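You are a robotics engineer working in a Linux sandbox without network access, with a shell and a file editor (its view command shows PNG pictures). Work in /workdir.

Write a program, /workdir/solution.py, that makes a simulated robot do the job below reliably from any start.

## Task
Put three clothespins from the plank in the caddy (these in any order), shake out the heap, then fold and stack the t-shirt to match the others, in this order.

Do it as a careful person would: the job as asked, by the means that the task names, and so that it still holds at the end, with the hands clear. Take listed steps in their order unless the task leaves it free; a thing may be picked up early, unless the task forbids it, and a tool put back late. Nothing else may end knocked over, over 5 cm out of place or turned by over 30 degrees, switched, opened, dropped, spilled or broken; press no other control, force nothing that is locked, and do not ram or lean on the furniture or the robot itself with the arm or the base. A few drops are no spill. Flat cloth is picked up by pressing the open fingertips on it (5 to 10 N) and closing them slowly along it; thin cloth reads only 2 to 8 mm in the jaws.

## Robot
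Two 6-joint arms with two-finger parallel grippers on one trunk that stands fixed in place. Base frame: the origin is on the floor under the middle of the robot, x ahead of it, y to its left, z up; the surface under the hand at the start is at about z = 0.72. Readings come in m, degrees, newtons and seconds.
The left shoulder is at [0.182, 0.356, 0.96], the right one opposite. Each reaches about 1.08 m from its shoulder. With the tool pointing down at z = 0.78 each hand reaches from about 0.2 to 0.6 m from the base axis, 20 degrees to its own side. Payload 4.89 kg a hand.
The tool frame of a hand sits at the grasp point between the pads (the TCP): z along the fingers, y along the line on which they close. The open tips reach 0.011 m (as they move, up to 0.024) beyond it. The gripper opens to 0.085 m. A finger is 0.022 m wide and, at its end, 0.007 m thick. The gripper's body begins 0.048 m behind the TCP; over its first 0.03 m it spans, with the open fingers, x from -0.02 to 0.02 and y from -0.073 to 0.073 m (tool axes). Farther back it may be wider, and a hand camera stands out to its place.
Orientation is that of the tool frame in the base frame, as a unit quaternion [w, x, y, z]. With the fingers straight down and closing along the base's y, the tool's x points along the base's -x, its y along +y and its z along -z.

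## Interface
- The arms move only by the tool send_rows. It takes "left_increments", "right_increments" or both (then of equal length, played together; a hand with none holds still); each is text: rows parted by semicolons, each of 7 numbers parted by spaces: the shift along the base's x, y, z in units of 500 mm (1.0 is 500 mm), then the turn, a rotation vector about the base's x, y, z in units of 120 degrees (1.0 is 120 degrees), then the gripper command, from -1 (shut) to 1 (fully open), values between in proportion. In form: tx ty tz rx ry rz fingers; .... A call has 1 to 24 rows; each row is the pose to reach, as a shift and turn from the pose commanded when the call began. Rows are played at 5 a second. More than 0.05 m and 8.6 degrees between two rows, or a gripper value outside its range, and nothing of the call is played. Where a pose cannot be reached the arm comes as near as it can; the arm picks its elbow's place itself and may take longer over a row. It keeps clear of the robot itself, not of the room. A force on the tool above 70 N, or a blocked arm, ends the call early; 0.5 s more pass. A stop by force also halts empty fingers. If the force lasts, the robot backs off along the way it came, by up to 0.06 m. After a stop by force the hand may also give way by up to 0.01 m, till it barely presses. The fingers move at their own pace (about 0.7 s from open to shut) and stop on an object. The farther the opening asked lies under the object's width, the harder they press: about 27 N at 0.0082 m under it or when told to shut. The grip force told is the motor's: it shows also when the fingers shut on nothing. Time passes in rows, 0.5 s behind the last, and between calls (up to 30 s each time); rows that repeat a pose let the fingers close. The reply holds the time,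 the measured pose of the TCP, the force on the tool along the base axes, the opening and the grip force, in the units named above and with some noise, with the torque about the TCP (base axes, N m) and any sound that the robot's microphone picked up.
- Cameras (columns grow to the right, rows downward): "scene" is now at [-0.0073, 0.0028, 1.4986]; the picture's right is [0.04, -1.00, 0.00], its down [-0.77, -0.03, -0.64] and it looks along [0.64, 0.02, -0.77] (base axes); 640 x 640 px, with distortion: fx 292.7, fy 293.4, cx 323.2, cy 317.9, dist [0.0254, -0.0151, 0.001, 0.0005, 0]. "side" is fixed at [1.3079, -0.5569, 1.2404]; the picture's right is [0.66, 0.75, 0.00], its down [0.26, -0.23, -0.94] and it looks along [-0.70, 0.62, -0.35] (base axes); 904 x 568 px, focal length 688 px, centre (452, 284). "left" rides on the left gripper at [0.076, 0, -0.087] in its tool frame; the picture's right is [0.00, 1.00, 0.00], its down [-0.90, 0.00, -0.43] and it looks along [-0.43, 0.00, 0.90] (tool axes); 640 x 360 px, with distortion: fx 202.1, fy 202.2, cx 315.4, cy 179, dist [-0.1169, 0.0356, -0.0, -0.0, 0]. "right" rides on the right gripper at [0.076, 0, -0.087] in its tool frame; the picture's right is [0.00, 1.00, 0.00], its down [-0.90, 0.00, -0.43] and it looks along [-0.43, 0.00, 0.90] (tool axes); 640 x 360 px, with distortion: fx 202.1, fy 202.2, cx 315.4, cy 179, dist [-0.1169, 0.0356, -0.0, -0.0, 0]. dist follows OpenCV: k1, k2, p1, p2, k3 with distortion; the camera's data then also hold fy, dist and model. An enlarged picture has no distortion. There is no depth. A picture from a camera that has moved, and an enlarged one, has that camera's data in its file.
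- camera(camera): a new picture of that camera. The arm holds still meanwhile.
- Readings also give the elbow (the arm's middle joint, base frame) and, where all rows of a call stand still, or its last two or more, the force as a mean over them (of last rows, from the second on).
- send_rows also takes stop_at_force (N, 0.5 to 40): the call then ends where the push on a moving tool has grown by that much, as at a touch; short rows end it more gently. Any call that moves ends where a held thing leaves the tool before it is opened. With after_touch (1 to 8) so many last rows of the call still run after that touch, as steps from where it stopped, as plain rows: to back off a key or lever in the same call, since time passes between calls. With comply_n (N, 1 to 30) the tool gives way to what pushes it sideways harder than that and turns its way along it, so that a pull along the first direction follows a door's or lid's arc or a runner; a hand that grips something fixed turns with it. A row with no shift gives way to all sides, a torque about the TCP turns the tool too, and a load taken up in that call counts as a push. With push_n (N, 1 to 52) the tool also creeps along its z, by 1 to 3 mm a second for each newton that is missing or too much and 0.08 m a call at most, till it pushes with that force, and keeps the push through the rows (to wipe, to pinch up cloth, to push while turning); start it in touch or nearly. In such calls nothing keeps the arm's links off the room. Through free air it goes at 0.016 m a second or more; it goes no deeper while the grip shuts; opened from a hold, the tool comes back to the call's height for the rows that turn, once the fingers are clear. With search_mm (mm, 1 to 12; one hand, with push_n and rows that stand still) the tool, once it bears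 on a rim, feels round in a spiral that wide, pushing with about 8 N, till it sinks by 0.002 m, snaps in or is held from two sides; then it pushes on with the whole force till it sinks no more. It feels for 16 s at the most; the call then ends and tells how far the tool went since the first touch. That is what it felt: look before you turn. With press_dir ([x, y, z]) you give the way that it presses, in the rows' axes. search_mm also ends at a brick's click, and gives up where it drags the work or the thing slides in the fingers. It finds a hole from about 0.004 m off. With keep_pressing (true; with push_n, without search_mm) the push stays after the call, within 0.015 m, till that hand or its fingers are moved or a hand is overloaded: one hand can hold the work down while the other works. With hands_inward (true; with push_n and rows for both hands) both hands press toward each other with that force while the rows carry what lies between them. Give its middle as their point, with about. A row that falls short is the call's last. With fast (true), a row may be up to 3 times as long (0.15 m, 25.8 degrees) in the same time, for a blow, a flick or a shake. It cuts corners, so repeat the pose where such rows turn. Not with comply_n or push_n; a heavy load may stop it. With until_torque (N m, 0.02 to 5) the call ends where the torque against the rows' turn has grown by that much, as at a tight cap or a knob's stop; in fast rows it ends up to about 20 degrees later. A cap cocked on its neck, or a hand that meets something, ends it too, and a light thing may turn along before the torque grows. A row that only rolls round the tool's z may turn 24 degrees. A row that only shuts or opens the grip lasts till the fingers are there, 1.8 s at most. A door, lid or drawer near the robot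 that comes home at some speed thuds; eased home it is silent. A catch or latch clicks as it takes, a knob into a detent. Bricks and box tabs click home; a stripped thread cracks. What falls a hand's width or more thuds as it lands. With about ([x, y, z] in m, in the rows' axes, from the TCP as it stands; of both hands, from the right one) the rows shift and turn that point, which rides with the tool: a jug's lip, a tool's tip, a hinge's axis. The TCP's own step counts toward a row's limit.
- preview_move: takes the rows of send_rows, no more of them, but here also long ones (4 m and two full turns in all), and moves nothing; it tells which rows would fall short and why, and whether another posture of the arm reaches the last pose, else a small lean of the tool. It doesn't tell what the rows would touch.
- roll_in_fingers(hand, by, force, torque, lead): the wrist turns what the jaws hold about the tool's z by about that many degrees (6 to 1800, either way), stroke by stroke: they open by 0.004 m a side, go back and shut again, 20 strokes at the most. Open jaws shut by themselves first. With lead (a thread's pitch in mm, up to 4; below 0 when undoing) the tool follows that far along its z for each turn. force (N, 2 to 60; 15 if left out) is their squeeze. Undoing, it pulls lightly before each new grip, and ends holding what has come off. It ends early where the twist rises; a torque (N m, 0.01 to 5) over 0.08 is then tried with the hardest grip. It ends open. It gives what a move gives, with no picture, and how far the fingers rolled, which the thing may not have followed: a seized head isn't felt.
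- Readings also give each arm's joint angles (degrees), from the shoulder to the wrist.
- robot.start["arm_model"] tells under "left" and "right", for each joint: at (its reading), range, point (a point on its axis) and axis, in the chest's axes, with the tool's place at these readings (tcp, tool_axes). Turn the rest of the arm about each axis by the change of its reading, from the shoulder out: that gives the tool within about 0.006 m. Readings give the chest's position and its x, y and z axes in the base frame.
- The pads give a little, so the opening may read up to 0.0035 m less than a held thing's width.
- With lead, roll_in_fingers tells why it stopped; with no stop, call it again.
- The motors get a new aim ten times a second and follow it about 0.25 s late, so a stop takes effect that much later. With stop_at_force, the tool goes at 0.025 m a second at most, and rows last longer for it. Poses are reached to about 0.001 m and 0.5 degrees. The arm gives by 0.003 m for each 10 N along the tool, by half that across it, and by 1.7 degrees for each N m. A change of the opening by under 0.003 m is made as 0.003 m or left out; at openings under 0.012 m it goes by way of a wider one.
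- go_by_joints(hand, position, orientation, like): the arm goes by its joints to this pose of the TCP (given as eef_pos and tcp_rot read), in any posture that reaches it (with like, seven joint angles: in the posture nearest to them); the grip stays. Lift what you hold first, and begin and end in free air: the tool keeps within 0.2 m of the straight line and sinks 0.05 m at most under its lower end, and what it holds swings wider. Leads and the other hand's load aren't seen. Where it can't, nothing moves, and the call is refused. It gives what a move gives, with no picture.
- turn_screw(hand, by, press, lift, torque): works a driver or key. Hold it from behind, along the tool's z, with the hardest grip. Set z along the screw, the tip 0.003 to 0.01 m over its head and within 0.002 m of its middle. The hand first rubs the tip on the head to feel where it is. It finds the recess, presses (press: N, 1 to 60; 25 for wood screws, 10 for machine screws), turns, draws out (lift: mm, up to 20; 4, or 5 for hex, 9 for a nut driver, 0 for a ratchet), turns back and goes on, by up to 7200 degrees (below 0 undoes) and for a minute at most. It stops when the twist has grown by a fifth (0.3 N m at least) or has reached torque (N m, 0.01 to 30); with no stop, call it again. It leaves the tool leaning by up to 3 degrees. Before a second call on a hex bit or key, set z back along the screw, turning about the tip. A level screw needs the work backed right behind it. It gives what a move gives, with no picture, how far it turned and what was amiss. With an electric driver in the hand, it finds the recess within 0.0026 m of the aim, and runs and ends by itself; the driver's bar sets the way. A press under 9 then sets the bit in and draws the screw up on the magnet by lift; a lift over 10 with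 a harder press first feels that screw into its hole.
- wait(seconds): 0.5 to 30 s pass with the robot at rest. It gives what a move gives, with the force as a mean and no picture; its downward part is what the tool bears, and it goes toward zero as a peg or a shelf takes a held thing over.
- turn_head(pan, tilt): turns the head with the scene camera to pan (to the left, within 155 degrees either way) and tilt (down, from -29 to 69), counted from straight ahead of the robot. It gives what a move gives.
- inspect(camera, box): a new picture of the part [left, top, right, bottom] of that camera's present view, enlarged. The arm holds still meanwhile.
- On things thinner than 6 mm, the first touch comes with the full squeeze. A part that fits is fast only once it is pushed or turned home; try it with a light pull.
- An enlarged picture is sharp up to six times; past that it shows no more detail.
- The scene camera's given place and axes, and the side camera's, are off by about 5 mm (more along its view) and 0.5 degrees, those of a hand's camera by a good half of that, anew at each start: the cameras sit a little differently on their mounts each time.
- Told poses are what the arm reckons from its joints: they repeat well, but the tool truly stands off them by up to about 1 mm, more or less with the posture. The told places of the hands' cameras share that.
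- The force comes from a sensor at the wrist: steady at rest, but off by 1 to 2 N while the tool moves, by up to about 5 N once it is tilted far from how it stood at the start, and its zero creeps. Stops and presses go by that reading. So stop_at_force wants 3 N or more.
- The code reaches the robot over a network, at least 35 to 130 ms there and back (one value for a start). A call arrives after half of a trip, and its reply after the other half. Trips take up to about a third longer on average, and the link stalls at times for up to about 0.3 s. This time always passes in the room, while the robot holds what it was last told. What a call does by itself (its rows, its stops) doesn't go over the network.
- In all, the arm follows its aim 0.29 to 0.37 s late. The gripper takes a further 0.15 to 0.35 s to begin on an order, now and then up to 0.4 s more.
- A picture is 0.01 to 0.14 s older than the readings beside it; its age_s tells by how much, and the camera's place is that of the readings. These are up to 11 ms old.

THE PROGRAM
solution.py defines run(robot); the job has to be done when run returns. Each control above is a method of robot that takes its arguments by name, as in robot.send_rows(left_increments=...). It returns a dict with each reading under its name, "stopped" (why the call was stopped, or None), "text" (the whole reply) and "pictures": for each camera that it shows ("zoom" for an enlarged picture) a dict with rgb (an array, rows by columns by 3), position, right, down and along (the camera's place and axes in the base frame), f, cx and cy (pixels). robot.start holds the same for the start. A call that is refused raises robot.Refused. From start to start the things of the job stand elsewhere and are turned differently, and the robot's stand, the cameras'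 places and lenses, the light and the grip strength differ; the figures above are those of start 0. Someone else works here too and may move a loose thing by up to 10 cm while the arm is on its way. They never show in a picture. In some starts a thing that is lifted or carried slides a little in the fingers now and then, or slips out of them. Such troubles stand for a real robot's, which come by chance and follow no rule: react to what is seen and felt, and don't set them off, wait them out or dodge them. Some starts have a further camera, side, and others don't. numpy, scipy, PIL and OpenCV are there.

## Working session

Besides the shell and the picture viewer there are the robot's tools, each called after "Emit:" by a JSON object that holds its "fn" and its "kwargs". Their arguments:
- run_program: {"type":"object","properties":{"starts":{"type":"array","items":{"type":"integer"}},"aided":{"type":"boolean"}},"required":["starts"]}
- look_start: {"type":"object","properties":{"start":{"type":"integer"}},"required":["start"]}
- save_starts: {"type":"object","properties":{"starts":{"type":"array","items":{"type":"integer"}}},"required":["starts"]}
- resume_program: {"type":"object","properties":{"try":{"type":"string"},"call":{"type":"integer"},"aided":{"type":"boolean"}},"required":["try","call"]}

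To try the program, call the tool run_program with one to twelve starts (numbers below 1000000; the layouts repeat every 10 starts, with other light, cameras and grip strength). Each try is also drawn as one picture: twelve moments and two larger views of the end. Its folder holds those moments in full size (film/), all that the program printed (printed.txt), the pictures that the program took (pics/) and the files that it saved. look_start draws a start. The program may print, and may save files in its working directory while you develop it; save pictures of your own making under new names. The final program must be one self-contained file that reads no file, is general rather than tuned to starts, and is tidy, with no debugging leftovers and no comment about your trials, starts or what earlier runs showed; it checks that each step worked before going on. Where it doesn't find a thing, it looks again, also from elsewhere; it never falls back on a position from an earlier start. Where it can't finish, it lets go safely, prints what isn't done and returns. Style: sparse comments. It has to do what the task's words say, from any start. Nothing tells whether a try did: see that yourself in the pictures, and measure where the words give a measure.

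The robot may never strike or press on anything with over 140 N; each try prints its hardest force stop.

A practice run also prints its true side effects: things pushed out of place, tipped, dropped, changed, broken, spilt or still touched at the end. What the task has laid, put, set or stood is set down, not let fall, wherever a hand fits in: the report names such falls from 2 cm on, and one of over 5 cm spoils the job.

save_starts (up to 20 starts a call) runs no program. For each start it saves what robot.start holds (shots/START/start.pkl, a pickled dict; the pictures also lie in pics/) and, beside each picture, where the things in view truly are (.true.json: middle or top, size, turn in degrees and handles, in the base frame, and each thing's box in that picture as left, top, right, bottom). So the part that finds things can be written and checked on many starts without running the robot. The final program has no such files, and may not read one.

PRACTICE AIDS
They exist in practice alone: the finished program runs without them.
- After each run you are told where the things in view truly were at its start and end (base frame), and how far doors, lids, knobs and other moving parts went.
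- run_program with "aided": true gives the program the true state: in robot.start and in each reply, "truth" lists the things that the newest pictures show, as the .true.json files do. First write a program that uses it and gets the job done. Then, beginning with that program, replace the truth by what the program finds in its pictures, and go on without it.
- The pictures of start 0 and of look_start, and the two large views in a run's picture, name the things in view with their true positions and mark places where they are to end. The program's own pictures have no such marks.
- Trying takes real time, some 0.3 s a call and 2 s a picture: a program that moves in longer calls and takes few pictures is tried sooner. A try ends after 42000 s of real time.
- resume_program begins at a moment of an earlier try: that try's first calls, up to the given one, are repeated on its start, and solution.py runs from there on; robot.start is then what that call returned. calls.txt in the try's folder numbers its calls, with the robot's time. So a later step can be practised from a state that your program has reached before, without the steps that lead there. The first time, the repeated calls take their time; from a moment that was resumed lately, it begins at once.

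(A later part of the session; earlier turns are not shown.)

View /workdir/v/m1.jpg

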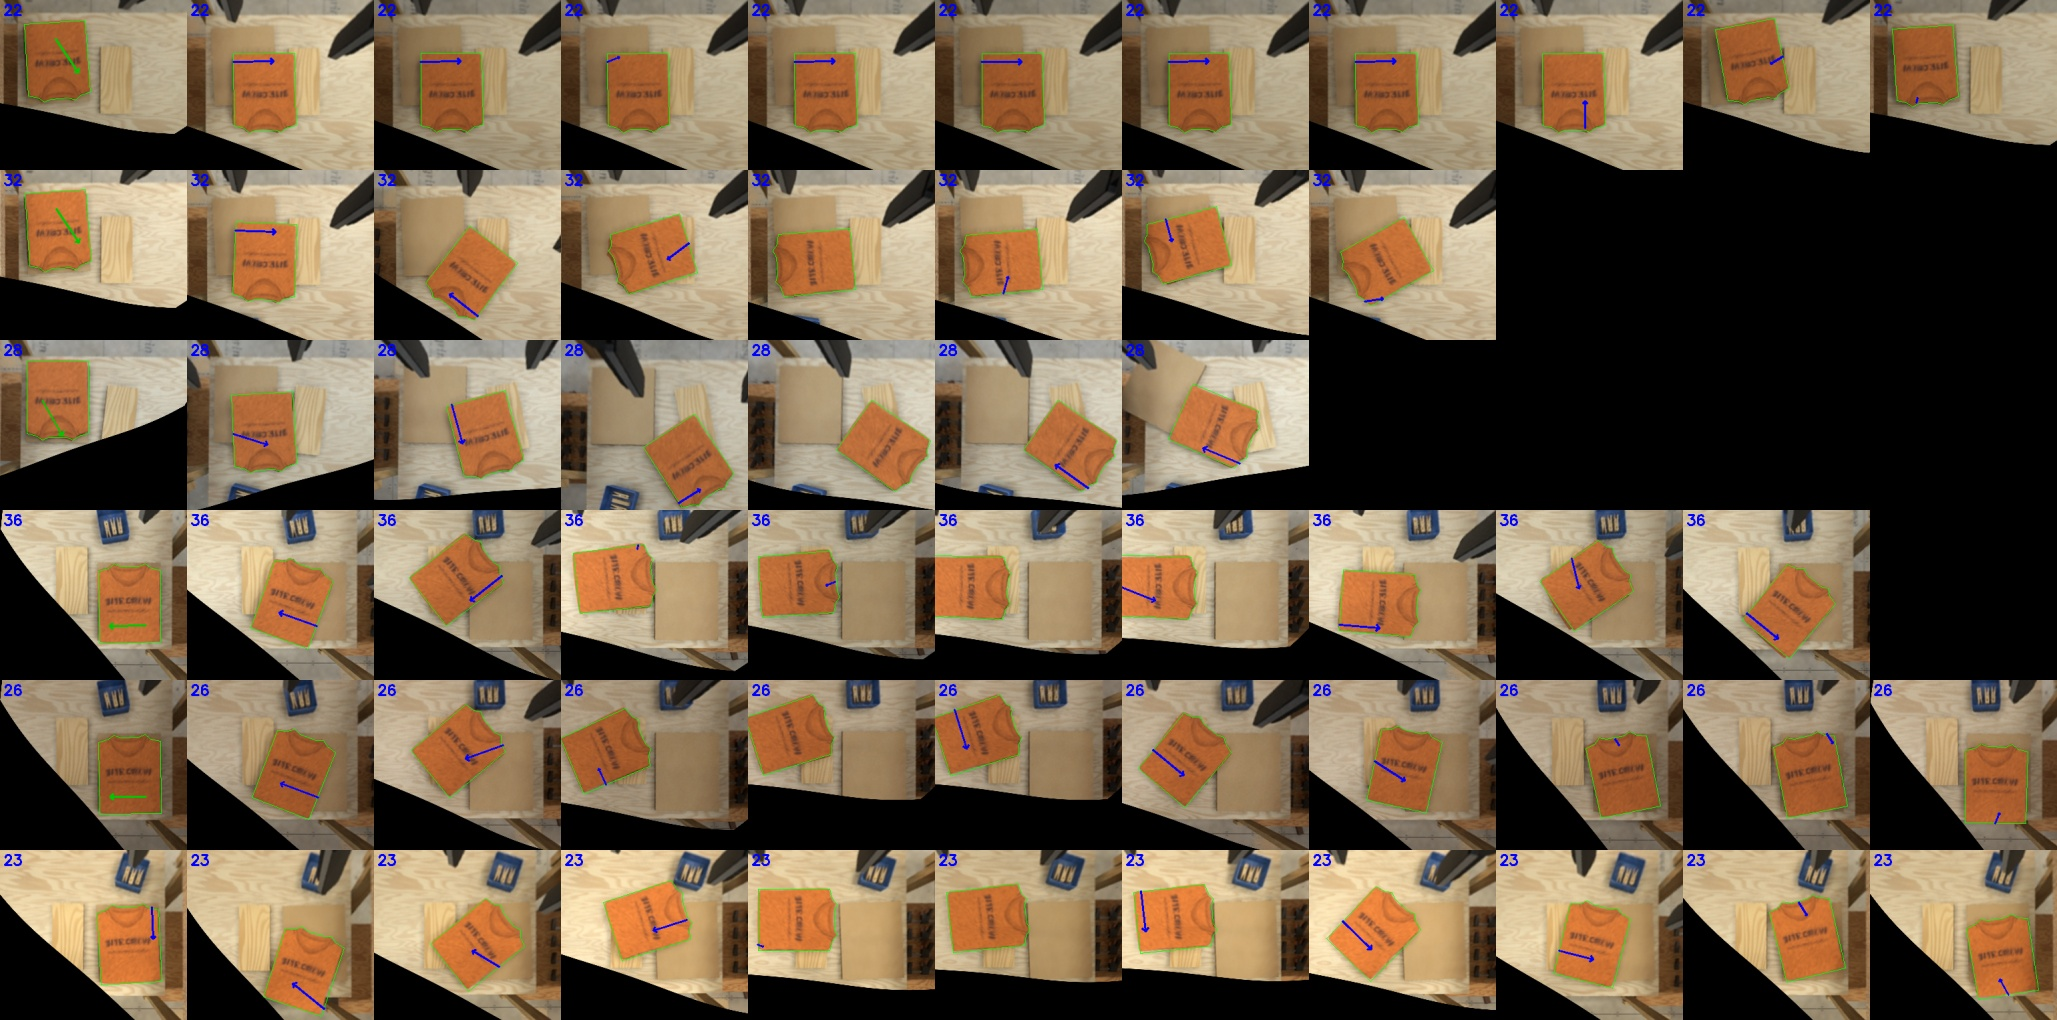

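View /workdir/v/m2.jpg

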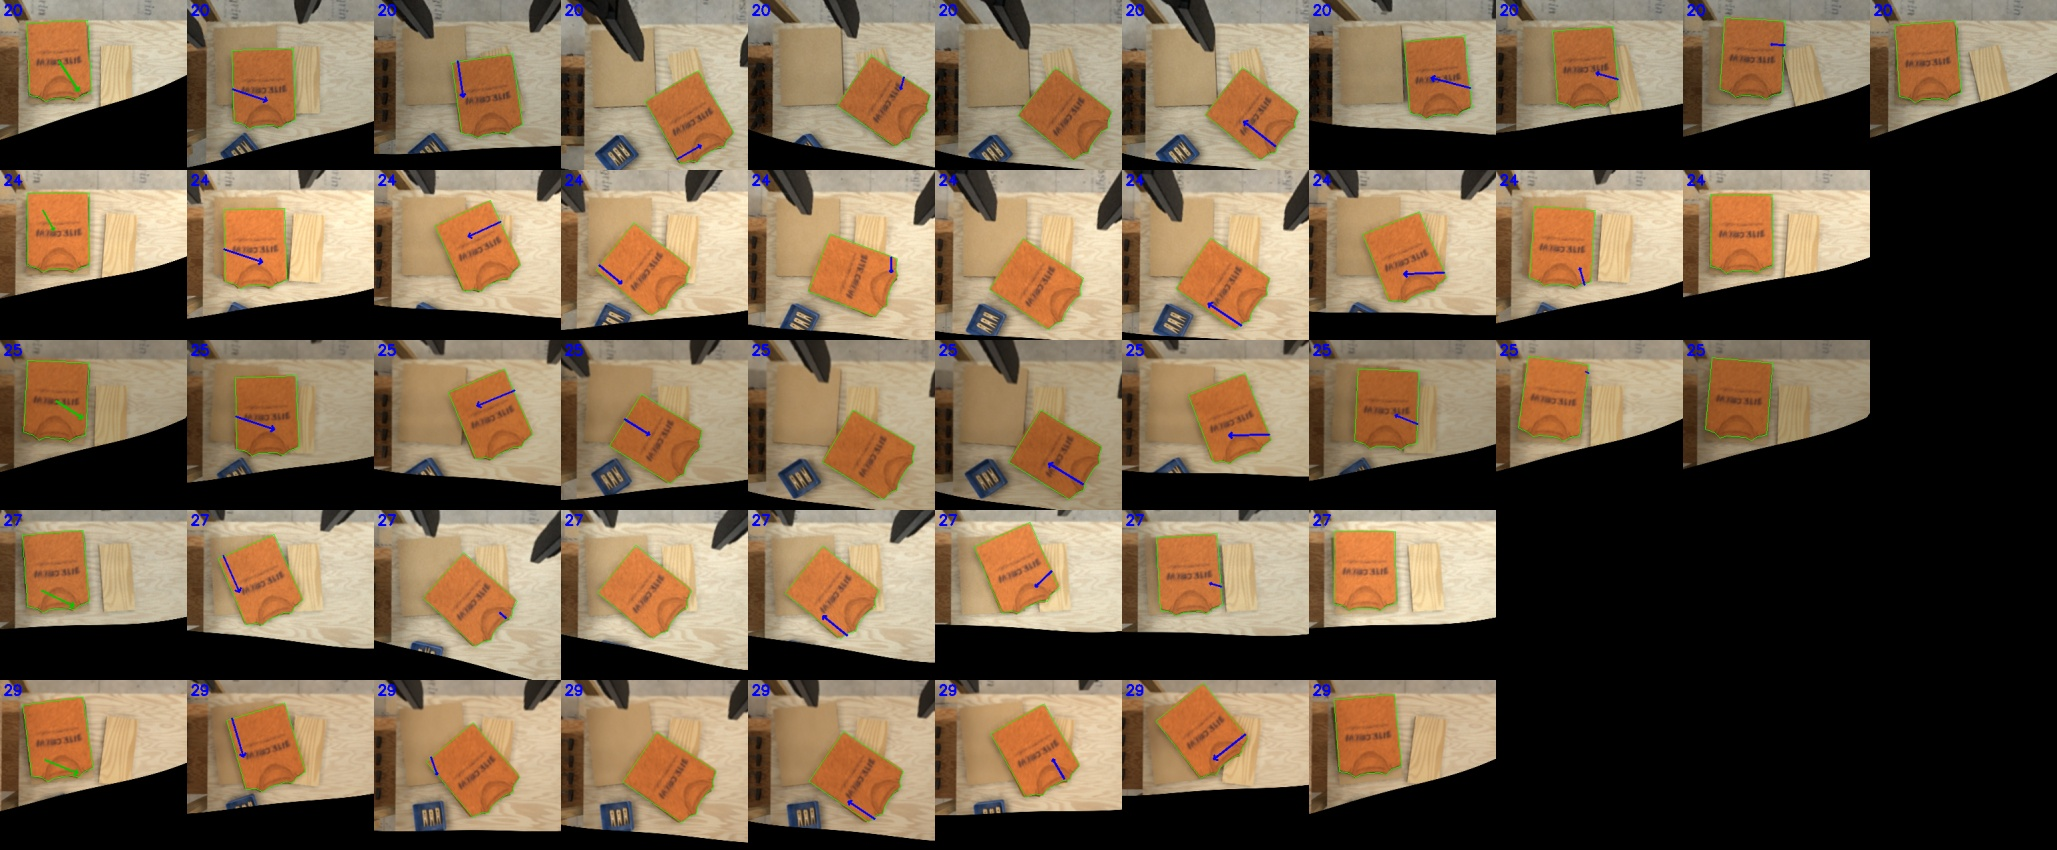

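```bash
cd /workdir && wc -l src/*.py && cat src/a_rig.py
```

```text
  268 src/a_rig.py
  238 src/b_see.py
  115 src/c_scene.py
  236 src/d_pins.py
  196 src/e_line.py
  148 src/f_pile.py
  259 src/g_shirt.py
    6 src/layouts.py
   71 src/x_debug.py
   49 src/z_dbg.py
   16 src/z_pile.py
   34 src/z_run.py
   21 src/z_test1.py
 1657 total
"""Clothespins into the caddy; then the t-shirt is shaken out, folded and put on its pile."""
import itertools

import cv2
import numpy as np
from scipy.spatial.transform import Rotation

HANDS = ('left', 'right')
SIDE = {'left': 1, 'right': -1}
OTHER = {'left': 'right', 'right': 'left'}
AXIS = {hand: np.array([0.06, 0.42 * SIDE[hand]]) for hand in HANDS}
MAST = np.array([-0.04, 0.0])
SHOULDER_Z, TABLE_Z = 0.96, 0.72
TIP, OPEN = 0.024, 0.085
UP = np.array([0.0, 0.0, 1.0])
DOWN = Rotation.from_matrix(np.diag([-1.0, 1.0, -1.0]))
TRAVEL, CARRY, LAY, FINE = 0.125, 0.085, 0.05, 0.025


class Trouble(Exception):
    """A step did not work."""


def norm(v):
    return np.linalg.norm(v, axis=-1)


def dot(a, b):
    return (a * b).sum(-1)


def over(value):
    return np.maximum(value, 0)


def unit(v):
    return v / np.maximum(norm(v), 1e-9)[..., None]


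def heading(v):
    return np.degrees(np.arctan2(v[..., 1], v[..., 0]))


def toward(degrees):
    return np.stack([np.cos(np.radians(degrees)), np.sin(np.radians(degrees))], -1)


def sine(degrees):
    return np.sin(np.radians(degrees))


def left_of(v):
    return np.stack([-v[..., 1], v[..., 0]], -1)


def wrap(degrees, period=360):
    return (degrees + period / 2) % period - period / 2


def at_height(xy, z):
    return np.concatenate([xy, np.broadcast_to(z, xy.shape[:-1])[..., None]], -1)


def combinations(*values):
    return [a.ravel().astype(float) for a in np.meshgrid(*values, indexing='ij')]


def to(xy=(None, None), z=None, yaw=None, tilt=(None, None), gap=None):
    """Poses of the shut fingertips; tilt is the way they point, in degrees. What is left out stays."""
    xy, tilt = np.array(xy, float), np.array(tilt, float)
    parts = xy[..., 0], xy[..., 1], z, yaw, tilt[..., 0], tilt[..., 1], gap
    return np.stack(np.broadcast_arrays(*(np.array(part, float) for part in parts)), -1)


def finger_axis(tilt):
    angle = np.radians(norm(tilt))[..., None]
    return np.concatenate([unit(tilt) * np.sin(angle), -np.cos(angle)], -1)


def rotation(pose):
    lean = Rotation.from_rotvec([pose[5], -pose[4], 0], degrees=True)
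    return lean * Rotation.from_euler('z', pose[3], degrees=True) * DOWN


def tcp(pose):
    return pose[:3] - TIP * finger_axis(pose[4:6])


def reach(hand, xy):
    return norm(xy - AXIS[hand])


def natural_yaw(hand, yaw, xy):
    """The same yaw, counted the way that the wrist turns to it."""
    radial = heading(xy - AXIS[hand]) + 9 * SIDE[hand]
    return radial + wrap(yaw - radial)


def arm_plane(hand, xy):
    aside = np.degrees(np.arcsin(0.134 / np.maximum(reach(hand, xy), 0.135)))
    return toward(heading(xy - AXIS[hand]) + SIDE[hand] * aside)


def wrist_of(hand, tip, tilt):
    """The last two joints, the arm's plane, and the span from shoulder to wrist, which may be 0.13 to 0.817 m."""
    axis = finger_axis(tilt)
    flange = tip - (0.242 + TIP) * axis
    ahead = arm_plane(hand, flange[..., :2])
    wrist = flange - 0.1 * unit(np.cross(axis, at_height(left_of(ahead), 0)))
    out = dot(wrist[..., :2] - AXIS[hand], ahead)
    return flange, wrist, ahead, np.hypot(out, wrist[..., 2] - SHOULDER_Z) * np.sign(out + 0.05)


def strain(hand, tip, tilt):
    span = wrist_of(hand, tip, tilt)[3]
    return 1500 * over(span - 0.79) + 20000 * over(span - 0.811) + 6000 * over(0.17 - span)


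def within_reach(hand, poses, step=1.0):
    """Tilts each pose outward or inward as far as the arm needs to get there."""
    extra = np.arange(-45.0, 140, step)
    tilts = poses[:, None, 4:6] + extra[:, None] * arm_plane(hand, poses[:, None, :2])
    best = (np.abs(extra) + strain(hand, poses[:, None, :3], tilts)).argmin(1)
    poses = poses.copy()
    poses[:, 4:6] = tilts[np.arange(len(poses)), best]
    return poses


def skeleton(hand, poses):
    """Balls (x, y, z, radius) that cover the arm down to the fingers, and the last joint's angle."""
    tip, axis = poses[..., :3], finger_axis(poses[..., 4:6])
    flange, wrist, ahead, span = wrist_of(hand, tip, poses[..., 4:6])
    level = at_height(toward(poses[..., 3]), 0)
    front = level - (dot(level, axis) / (1 - axis[..., 2]))[..., None] * (axis - UP)
    side = np.cross(front, axis)
    shoulder = at_height(AXIS[hand], SHOULDER_Z) + 0 * tip
    span = np.clip(span, 0.1, 0.816)
    rise = np.arcsin(np.clip((wrist[..., 2] - SHOULDER_Z) / span, -1, 1)) + np.arccos((0.027 + span ** 2) / (0.85 * span))
    elbow = shoulder + 0.425 * at_height(ahead * np.cos(rise)[..., None], np.sin(rise))
    offset = -0.134 * SIDE[hand] * at_height(left_of(ahead), 0)
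    palm, camera = tip - 0.085 * axis, tip - 0.111 * axis - 0.076 * front
    links = [(shoulder - 0.2 * UP, shoulder, 0.08, 3), (shoulder + offset, elbow + offset, 0.065, 6), (elbow, wrist - offset, 0.055, 6),
             (wrist - offset / 2, wrist, 0.05, 2), (flange, tip - 0.125 * axis, 0.045, 4),
             (palm - 0.045 * side, palm + 0.045 * side, 0.022, 4), (camera, camera, 0.028, 1)]
    balls = [at_height(a + share * (b - a), radius) for a, b, radius, count in links for share in np.linspace(0, 1, count)]
    last = unit(flange - wrist)
    twist = np.degrees(np.arctan2(dot(np.cross(front, last), axis), dot(last, front)))
    wanted = poses[..., 3] - heading(ahead)
    return np.stack(balls, -2), wanted + wrap(twist - wanted)


def apart(a, b):
    """Least gap between two sets of balls."""
    return (norm(a[..., :, None, :3] - b[..., None, :, :3]) - a[..., :, None, 3] - b[..., None, :, 3]).min((-1, -2))


class Rig:
    """Both arms, moved along straight legs between poses."""

    def __init__(self, robot):
        self.robot, self.read = robot, robot.start
        self.sent = {hand: self.measured(hand) for hand in HANDS}
        self.pose = {hand: pose.copy() for hand, pose in self.sent.items()}
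        self.unsure = set()

    def measured(self, hand):
        w, x, y, z = self.read[hand + '_tcp_rot']
        turn = Rotation.from_quat([x, y, z, w])
        axis = turn.apply(UP)
        tip = np.array(self.read[hand + '_eef_pos']) + TIP * axis
        tilt = unit(axis[:2]) * np.degrees(np.arccos(np.clip(-axis[2], -1, 1)))
        yaw = (Rotation.from_rotvec([tilt[1], -tilt[0], 0], degrees=True).inv() * turn * DOWN).as_rotvec(degrees=True)[2]
        gap = 0 if self.read[hand + '_gripper_force'] > 1.5 else self.gap(hand)
        return to(tip[:2], tip[2], natural_yaw(hand, yaw, tip[:2]), tilt, gap)

    def gap(self, hand):
        return self.read[hand + '_finger_gap']

    def force(self, hand):
        return np.array(self.read[hand + '_force'], float)

    def holds(self, hand):
        return self.pose[hand][6] == 0 and self.gap(hand) > 0.0012

    def picture(self, camera, box=None):
        if box:
            return self.robot.inspect(camera=camera, box=box)['pictures']['zoom']
        return self.robot.camera(camera=camera)['pictures'][camera]

    def rows(self, legs, scale):
        """Each leg gives poses by hand, and may give its 'pace' (m a row) or its least number of 'rows'."""
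        now, last, rows = dict(self.pose), dict(self.sent), []
        for leg in legs:
            aim = {h: np.where(np.isnan(leg[h]), now[h], leg[h]) if h in leg else now[h] for h in HANDS}
            count = leg.get('rows', 1)
            for h in HANDS:
                change = aim[h] - now[h]
                count = max(count, norm(change[:3]) / leg.get('pace', TRAVEL), (abs(change[3]) + norm(change[4:6])) / 22)
            share = np.linspace(0, 1, int(np.ceil(count - 1e-6)) + 1)[1:, None]
            path = {h: within_reach(h, now[h] + share * (aim[h] - now[h])) if h in leg
                    else np.tile(last[h], (len(share), 1)) for h in HANDS}
            for i in range(len(share)):
                size = max(max((rotation(path[h][i]) * rotation(last[h]).inv()).magnitude() / 0.135,
                               norm(tcp(path[h][i]) - tcp(last[h])) / 0.046) for h in HANDS)
                parts = max(int(np.ceil(size / scale)), 1)
                for part in range(1, parts + 1):
                    between = {h: last[h] + part / parts * (path[h][i] - last[h]) for h in HANDS}
                    rows.append({h: np.append(between[h][:6], aim[h][6]) for h in HANDS})
                last = rows[-1]
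            now = aim
        return rows, now

    def move(self, *legs, touch=None, press=None):
        """Plays the legs, pressing with a force or until a touch (N); tells whether it touched."""
        hands = [h for h in HANDS if any(h in leg for leg in legs)]
        options = {'stop_at_force': touch} if touch else {'push_n': press} if press else {'fast': True}
        rows, self.pose = self.rows(legs, 3 if 'fast' in options else 1)
        planned = dict(self.sent)
        for first in range(0, len(rows), 24):
            batch = rows[first:first + 24]
            start = planned if press else self.sent
            text = {h + '_increments': '; '.join(self.row_text(start[h], row[h]) for row in batch) for h in hands}
            try:
                self.read = self.robot.send_rows(**text, **options)
            except self.robot.Refused as refusal:
                self.pose = {h: pose.copy() for h, pose in self.sent.items()}
                raise Trouble(str(refusal))
            planned, stopped = batch[-1], self.read['stopped']
            for h in hands:
                self.keep_track(h, planned[h], bool(stopped or press))
            if stopped:
                if touch and 'left the tool' not in stopped:
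                    return True
                raise Trouble(stopped)
        return False

    def keep_track(self, hand, aim, astray):
        """Rows count from the pose last commanded, which after a stop or a press has to be read off."""
        found = self.measured(hand)
        found[3], found[6] = aim[3] + wrap(found[3] - aim[3]), aim[6]
        free = hand in self.unsure and norm(self.force(hand)) < 3
        self.sent[hand] = found if astray or free or norm(found[:3] - aim[:3]) > 0.02 else aim
        if astray:
            self.pose[hand] = found.copy()
            self.unsure.add(hand)
        elif free:
            self.unsure.discard(hand)

    @staticmethod
    def row_text(start, pose):
        turn = (rotation(pose) * rotation(start).inv()).as_rotvec(degrees=True)
        values = [*(tcp(pose) - tcp(start)) / 0.5, *turn / 120, np.clip(2 * pose[6] / OPEN - 1, -1, 1)]
        return ' '.join('%.5f' % value for value in values)

    def nearest_yaw(self, hand, yaw, xy, period=180):
        """Of the yaws that are alike, the one that is quickest to turn to and that the wrist allows at xy."""
        options = wrap(yaw, period) + np.arange(-360, 361, period)
        twist = np.abs(options - heading(arm_plane(hand, xy)))
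        return options[(np.abs(options - self.pose[hand][3]) + 20 * over(twist - 115)).argmin()]

    def travel(self, hand, pose, clear=TABLE_Z + 0.12):
        """Legs that go up, across and down to a pose."""
        now, high = self.pose[hand], pose.copy()
        high[2] = max(pose[2], clear)
        legs = [{hand: to(z=clear), 'pace': LAY}] if now[2] < clear - 0.01 else []
        return legs + [{hand: high}] + ([{hand: pose, 'pace': LAY}] if pose[2] < clear else [])
```

```bash
cd /workdir && cat src/f_pile.py
```

```text
# Strokes in the pile's frame: the point touched, the way, how far that is off square to the edge, and whether it is on top.
EDGES = [(ahead, side * 0.139, -90 * side) for ahead in (-0.12, -0.06, 0, 0.07, 0.14) for side in (1, -1)] \
    + [(ahead, aside, way) for ahead, way in ((-0.16, 0), (0.178, 180)) for aside in (-0.11, -0.05, 0, 0.05, 0.11)]
PUSHES = np.array([(ahead, aside, way + skew, skew, 0) for ahead, aside, way in EDGES for skew in (-20, 0, 20)], float)
DRAGS = np.stack(combinations((-0.08, 0, 0.1), (-0.07, 0, 0.07), np.arange(0, 360, 30), 0, 1), -1)
STACKED_Z = PILE_Z + 0.008


def stray(box, aim):
    """About how far the pile's corners are from where they should be."""
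    return np.hypot(norm(box.centre - aim.centre), 0.25 * np.radians(wrap(box.yaw - aim.yaw)))


def slide(pile, contact, way, step, share):
    """The pile after a point of it is moved by a step; share is how freely it turns."""
    point = pile.at(*contact)
    arm = point - pile.centre
    yaw = pile.yaw + np.degrees(share * step * dot(left_of(arm), way) / (0.03 + dot(arm, arm)))
    return Box(point + step * way - Box(0, yaw).at(*contact), yaw, pile.length, pile.width)


class Pile:
    """Slides the pile to where both hands reach it, and home again."""

    def __init__(self, rig, scene):
        self.rig, self.scene, self.hand = rig, scene, scene.inner
        self.home, self.drawn = scene.pile, False
        self.work = self.work_place()

    def overhang(self, xy):
        """How far xy lies outside of the pile's board, the plank and the gap between them."""
        board, plank = self.scene.board, self.scene.plank
        gap = Box(0.35 * board.centre + 0.65 * plank.centre, plank.yaw, 0.3, 0.1)
        return np.min([thing.distance(xy) for thing in (board, plank, gap)], 0)

    def effort(self, pile):
        """How hard it is to lay the shirt on the pile there, mainly from its easier side."""
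        pairs = sorted(both_ways(CREASES), key=lambda pair: drape_cost(pile, pair))[:2]
        easier, harder = sorted(effort_of(self.scene, drape(pile, pair))[0] for pair in pairs)
        return easier + 0.15 * min(harder, 250)

    def work_place(self):
        """A near place at which both hands reach the pile, and where its board or the plank still bears it."""
        scene, home = self.scene, self.home
        x, y, turn = combinations(np.arange(-0.4, 0.4, 0.02), np.arange(0, 0.5, 0.02), np.arange(-90, 91, 5))
        piles = Box(home.centre + np.stack([x, scene.side * y], -1), home.yaw + turn, home.length, home.width)
        cost = 100 * np.hypot(x, y) + 100 * y + 0.3 * np.abs(turn) + 300 * over(self.overhang(piles.centre) + 0.01)
        cost += 1000 * over(scene.table.distance(piles.rim()).max(0) + 0.005)
        rough = cost + 1000 * np.min([drape_cost(piles, pair) for pair in both_ways(CREASES)], 0)
        places = [(cost[i], Box(piles.centre[i], piles.yaw[i], home.length, home.width)) for i in varied(rough, piles, 30, 0.065, 16)]
        return min(places, key=lambda place: place[0] + self.effort(place[1]))[1]

    def play(self, start, strokes, step):
        """The piles and the costs after each step of every stroke from every start."""
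        scene, (*contact, ways, skew, on_top) = self.scene, strokes.T
        pile = start = Box(start.centre[:, None], start.yaw[:, None], start.length, start.width)
        way = toward(start.yaw + ways)

        def finger_cost(xy):
            span, outward = reach(self.hand, xy), np.maximum(dot(way, unit(xy - AXIS[self.hand])), 2 * on_top - 1)
            return (over(span - 0.99 - 0.06 * np.minimum(outward, 0.2)) + over(0.29 - span) + over(0.1 - scene.bench.distance(xy))
                    + over(0.05 - scene.caddy.distance(xy)) + on_top * over(scene.board.distance(xy) + 0.03))

        cost = finger_cost(start.at(*contact) - 0.05 * (1 - on_top)[:, None] * way)
        for _ in range(9):
            pile = slide(pile, contact, way, step, np.where(on_top, 0.7, 1.25))
            slipping = (1 - on_top) * over(np.abs(skew + start.yaw - pile.yaw) - 35) / 300
            tipping = np.where(on_top, over(scene.board.distance(pile.centre) + 0.02), 0.2 * over(self.overhang(pile.centre) - 0.01))
            bumping = over(scene.table.distance(pile.centre) + 0.15) + 0.3 * over(0.1 - pile.distance(scene.caddy.centre))
            beyond = over(reach(self.hand, pile.centre) - max(reach(self.hand, self.home.centre), 0.75)) \
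                + over(scene.bench.distance(self.home.centre) - scene.bench.distance(pile.centre))
            cost = np.maximum(cost, finger_cost(pile.at(*contact)) + slipping + tipping + bumping + 0.3 * beyond)
            yield pile.centre, pile.yaw, 3 * cost + 0.004 + 0.02 * on_top

    def best_stroke(self, aim, strokes):
        """The first stroke and its length in the series that comes nearest the aim; None if none helps."""
        pile = self.scene.pile
        piles, spent, firsts = Box(pile.centre[None], np.array([pile.yaw]), pile.length, pile.width), np.zeros(1), None
        least, best = stray(pile, aim), None
        step = np.clip(least / 7, 0.004, 0.02)
        for _ in range(int(np.clip(least / 0.07, 2, 5))):
            centres, yaws, costs = (np.array(part) for part in zip(*self.play(piles, strokes, step)))
            piles = Box(centres.reshape(-1, 2), yaws.ravel())
            spent = (spent[:, None] + costs).ravel() + 0.08 * stray(piles, aim)
            total = spent + stray(piles, aim)
            order = np.argsort(total)[:30000]
            cells = np.round(at_height(piles.centre[order], piles.yaw[order] / 230) / (1.5 * step)) @ (1, 1e3, 1e6)
            kept = order[np.sort(np.unique(cells, return_index=True)[1])[:100]]
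            count, parent, stroke = np.unravel_index(kept, yaws.shape)
            firsts = np.stack([stroke, count + 1], -1) if firsts is None else firsts[parent]
            piles, spent = Box(piles.centre[kept], piles.yaw[kept], pile.length, pile.width), spent[kept]
            if total[kept[0]] < least:
                least, best = total[kept[0]], (strokes[firsts[0, 0]], step * firsts[0, 1])
        return best

    def drag(self, xy, way, length):
        """Slides the pile by pressing on its top; tells whether it did."""
        rig, hand = self.rig, self.hand
        rig.move(*rig.travel(hand, to(xy, PILE_Z + 0.02, heading(xy - AXIS[hand]), (0, 0), 0)))
        if not rig.move({hand: to(z=PILE_Z - 0.03), 'pace': 0.008}, touch=4):
            return False
        rig.move({hand: to(), 'rows': 4}, {hand: to(xy + length * toward(way)), 'pace': 0.014}, press=9)
        return True

    def push(self, xy, way, length, lean, run_up):
        """Slides the pile by its edge; leaning fingers touch the lowest shirt only. Tells whether it did."""
        rig, scene, hand = self.rig, self.scene, self.hand
        path = xy + np.append(np.arange(-run_up, length - 0.014, 0.012), length - 0.01)[:, None] * toward(way)
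        room = np.minimum(scene.plank.distance(path), scene.board.distance(path))
        height = np.interp(room, (0.03, 0.05), (PLANK_Z, TABLE_Z)) + 0.007
        yaws = natural_yaw(hand, way + np.array([0, 180]), path[0])
        starts, ends = (within_reach(hand, to(path[i], height[i], yaws, lean * toward(way), 0)) for i in (0, -1))
        yaw = yaws[(scene.clash(hand, starts) + scene.clash(hand, ends)).argmin()]
        rig.move(*rig.travel(hand, to(path[0], PILE_Z + 0.025, yaw, lean * toward(way), 0), PILE_Z + 0.09))
        if rig.move({hand: to(z=height[0]), 'pace': 0.01}, touch=4):
            return False
        rig.move(*({hand: to(point, level)} for point, level in zip(path[1:], height[1:])), {hand: to()},
                 {hand: to(path[-1] - 0.025 * toward(way), PLANK_Z + 0.012), 'pace': FINE}, {hand: to(z=PILE_Z + 0.09), 'pace': LAY})
        return True

    def slide_to(self, aim, there, stacked):
        """Stroke by stroke, with a look after each, until there(pile, strokes so far)."""
        scene, run_up = self.scene, 0.05
        for count in itertools.count():
            pile = scene.see_pile(z=STACKED_Z) if stacked else scene.see_pile()
            best = count < 16 and not there(pile, count) and self.best_stroke(aim, PUSHES if stacked else np.vstack([PUSHES, DRAGS]))
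            if not best:
                return pile
            (*contact, way, _, on_top), length = best
            xy, way = pile.at(*contact), pile.yaw + way
            done = self.drag(xy, way, length) if on_top else self.push(xy, way, length, 22 * stacked, run_up)
            run_up = 0.05 if done else run_up + 0.015
            if done:
                scene.pile = slide(pile, contact, toward(way), length, 1)

    def draw_out(self):
        def there(pile, count):
            return stray(pile, self.work) < 0.05 and self.effort(pile) < self.effort(self.work) + 15 + 3 * count

        if self.effort(self.slide_to(self.work, there, False)) > 180:
            raise Trouble('the pile does not come within reach of both hands')
        self.drawn = True

    def push_home(self, stacked):
        self.drawn = False
        pile = self.slide_to(self.home, lambda pile, count: stray(pile, self.home) < 0.012 + 0.001 * count, stacked)
        if norm(pile.centre - self.home.centre) > 0.04 or abs(wrap(pile.yaw - self.home.yaw)) > 15:
            raise Trouble('the pile is not back in its place')
```

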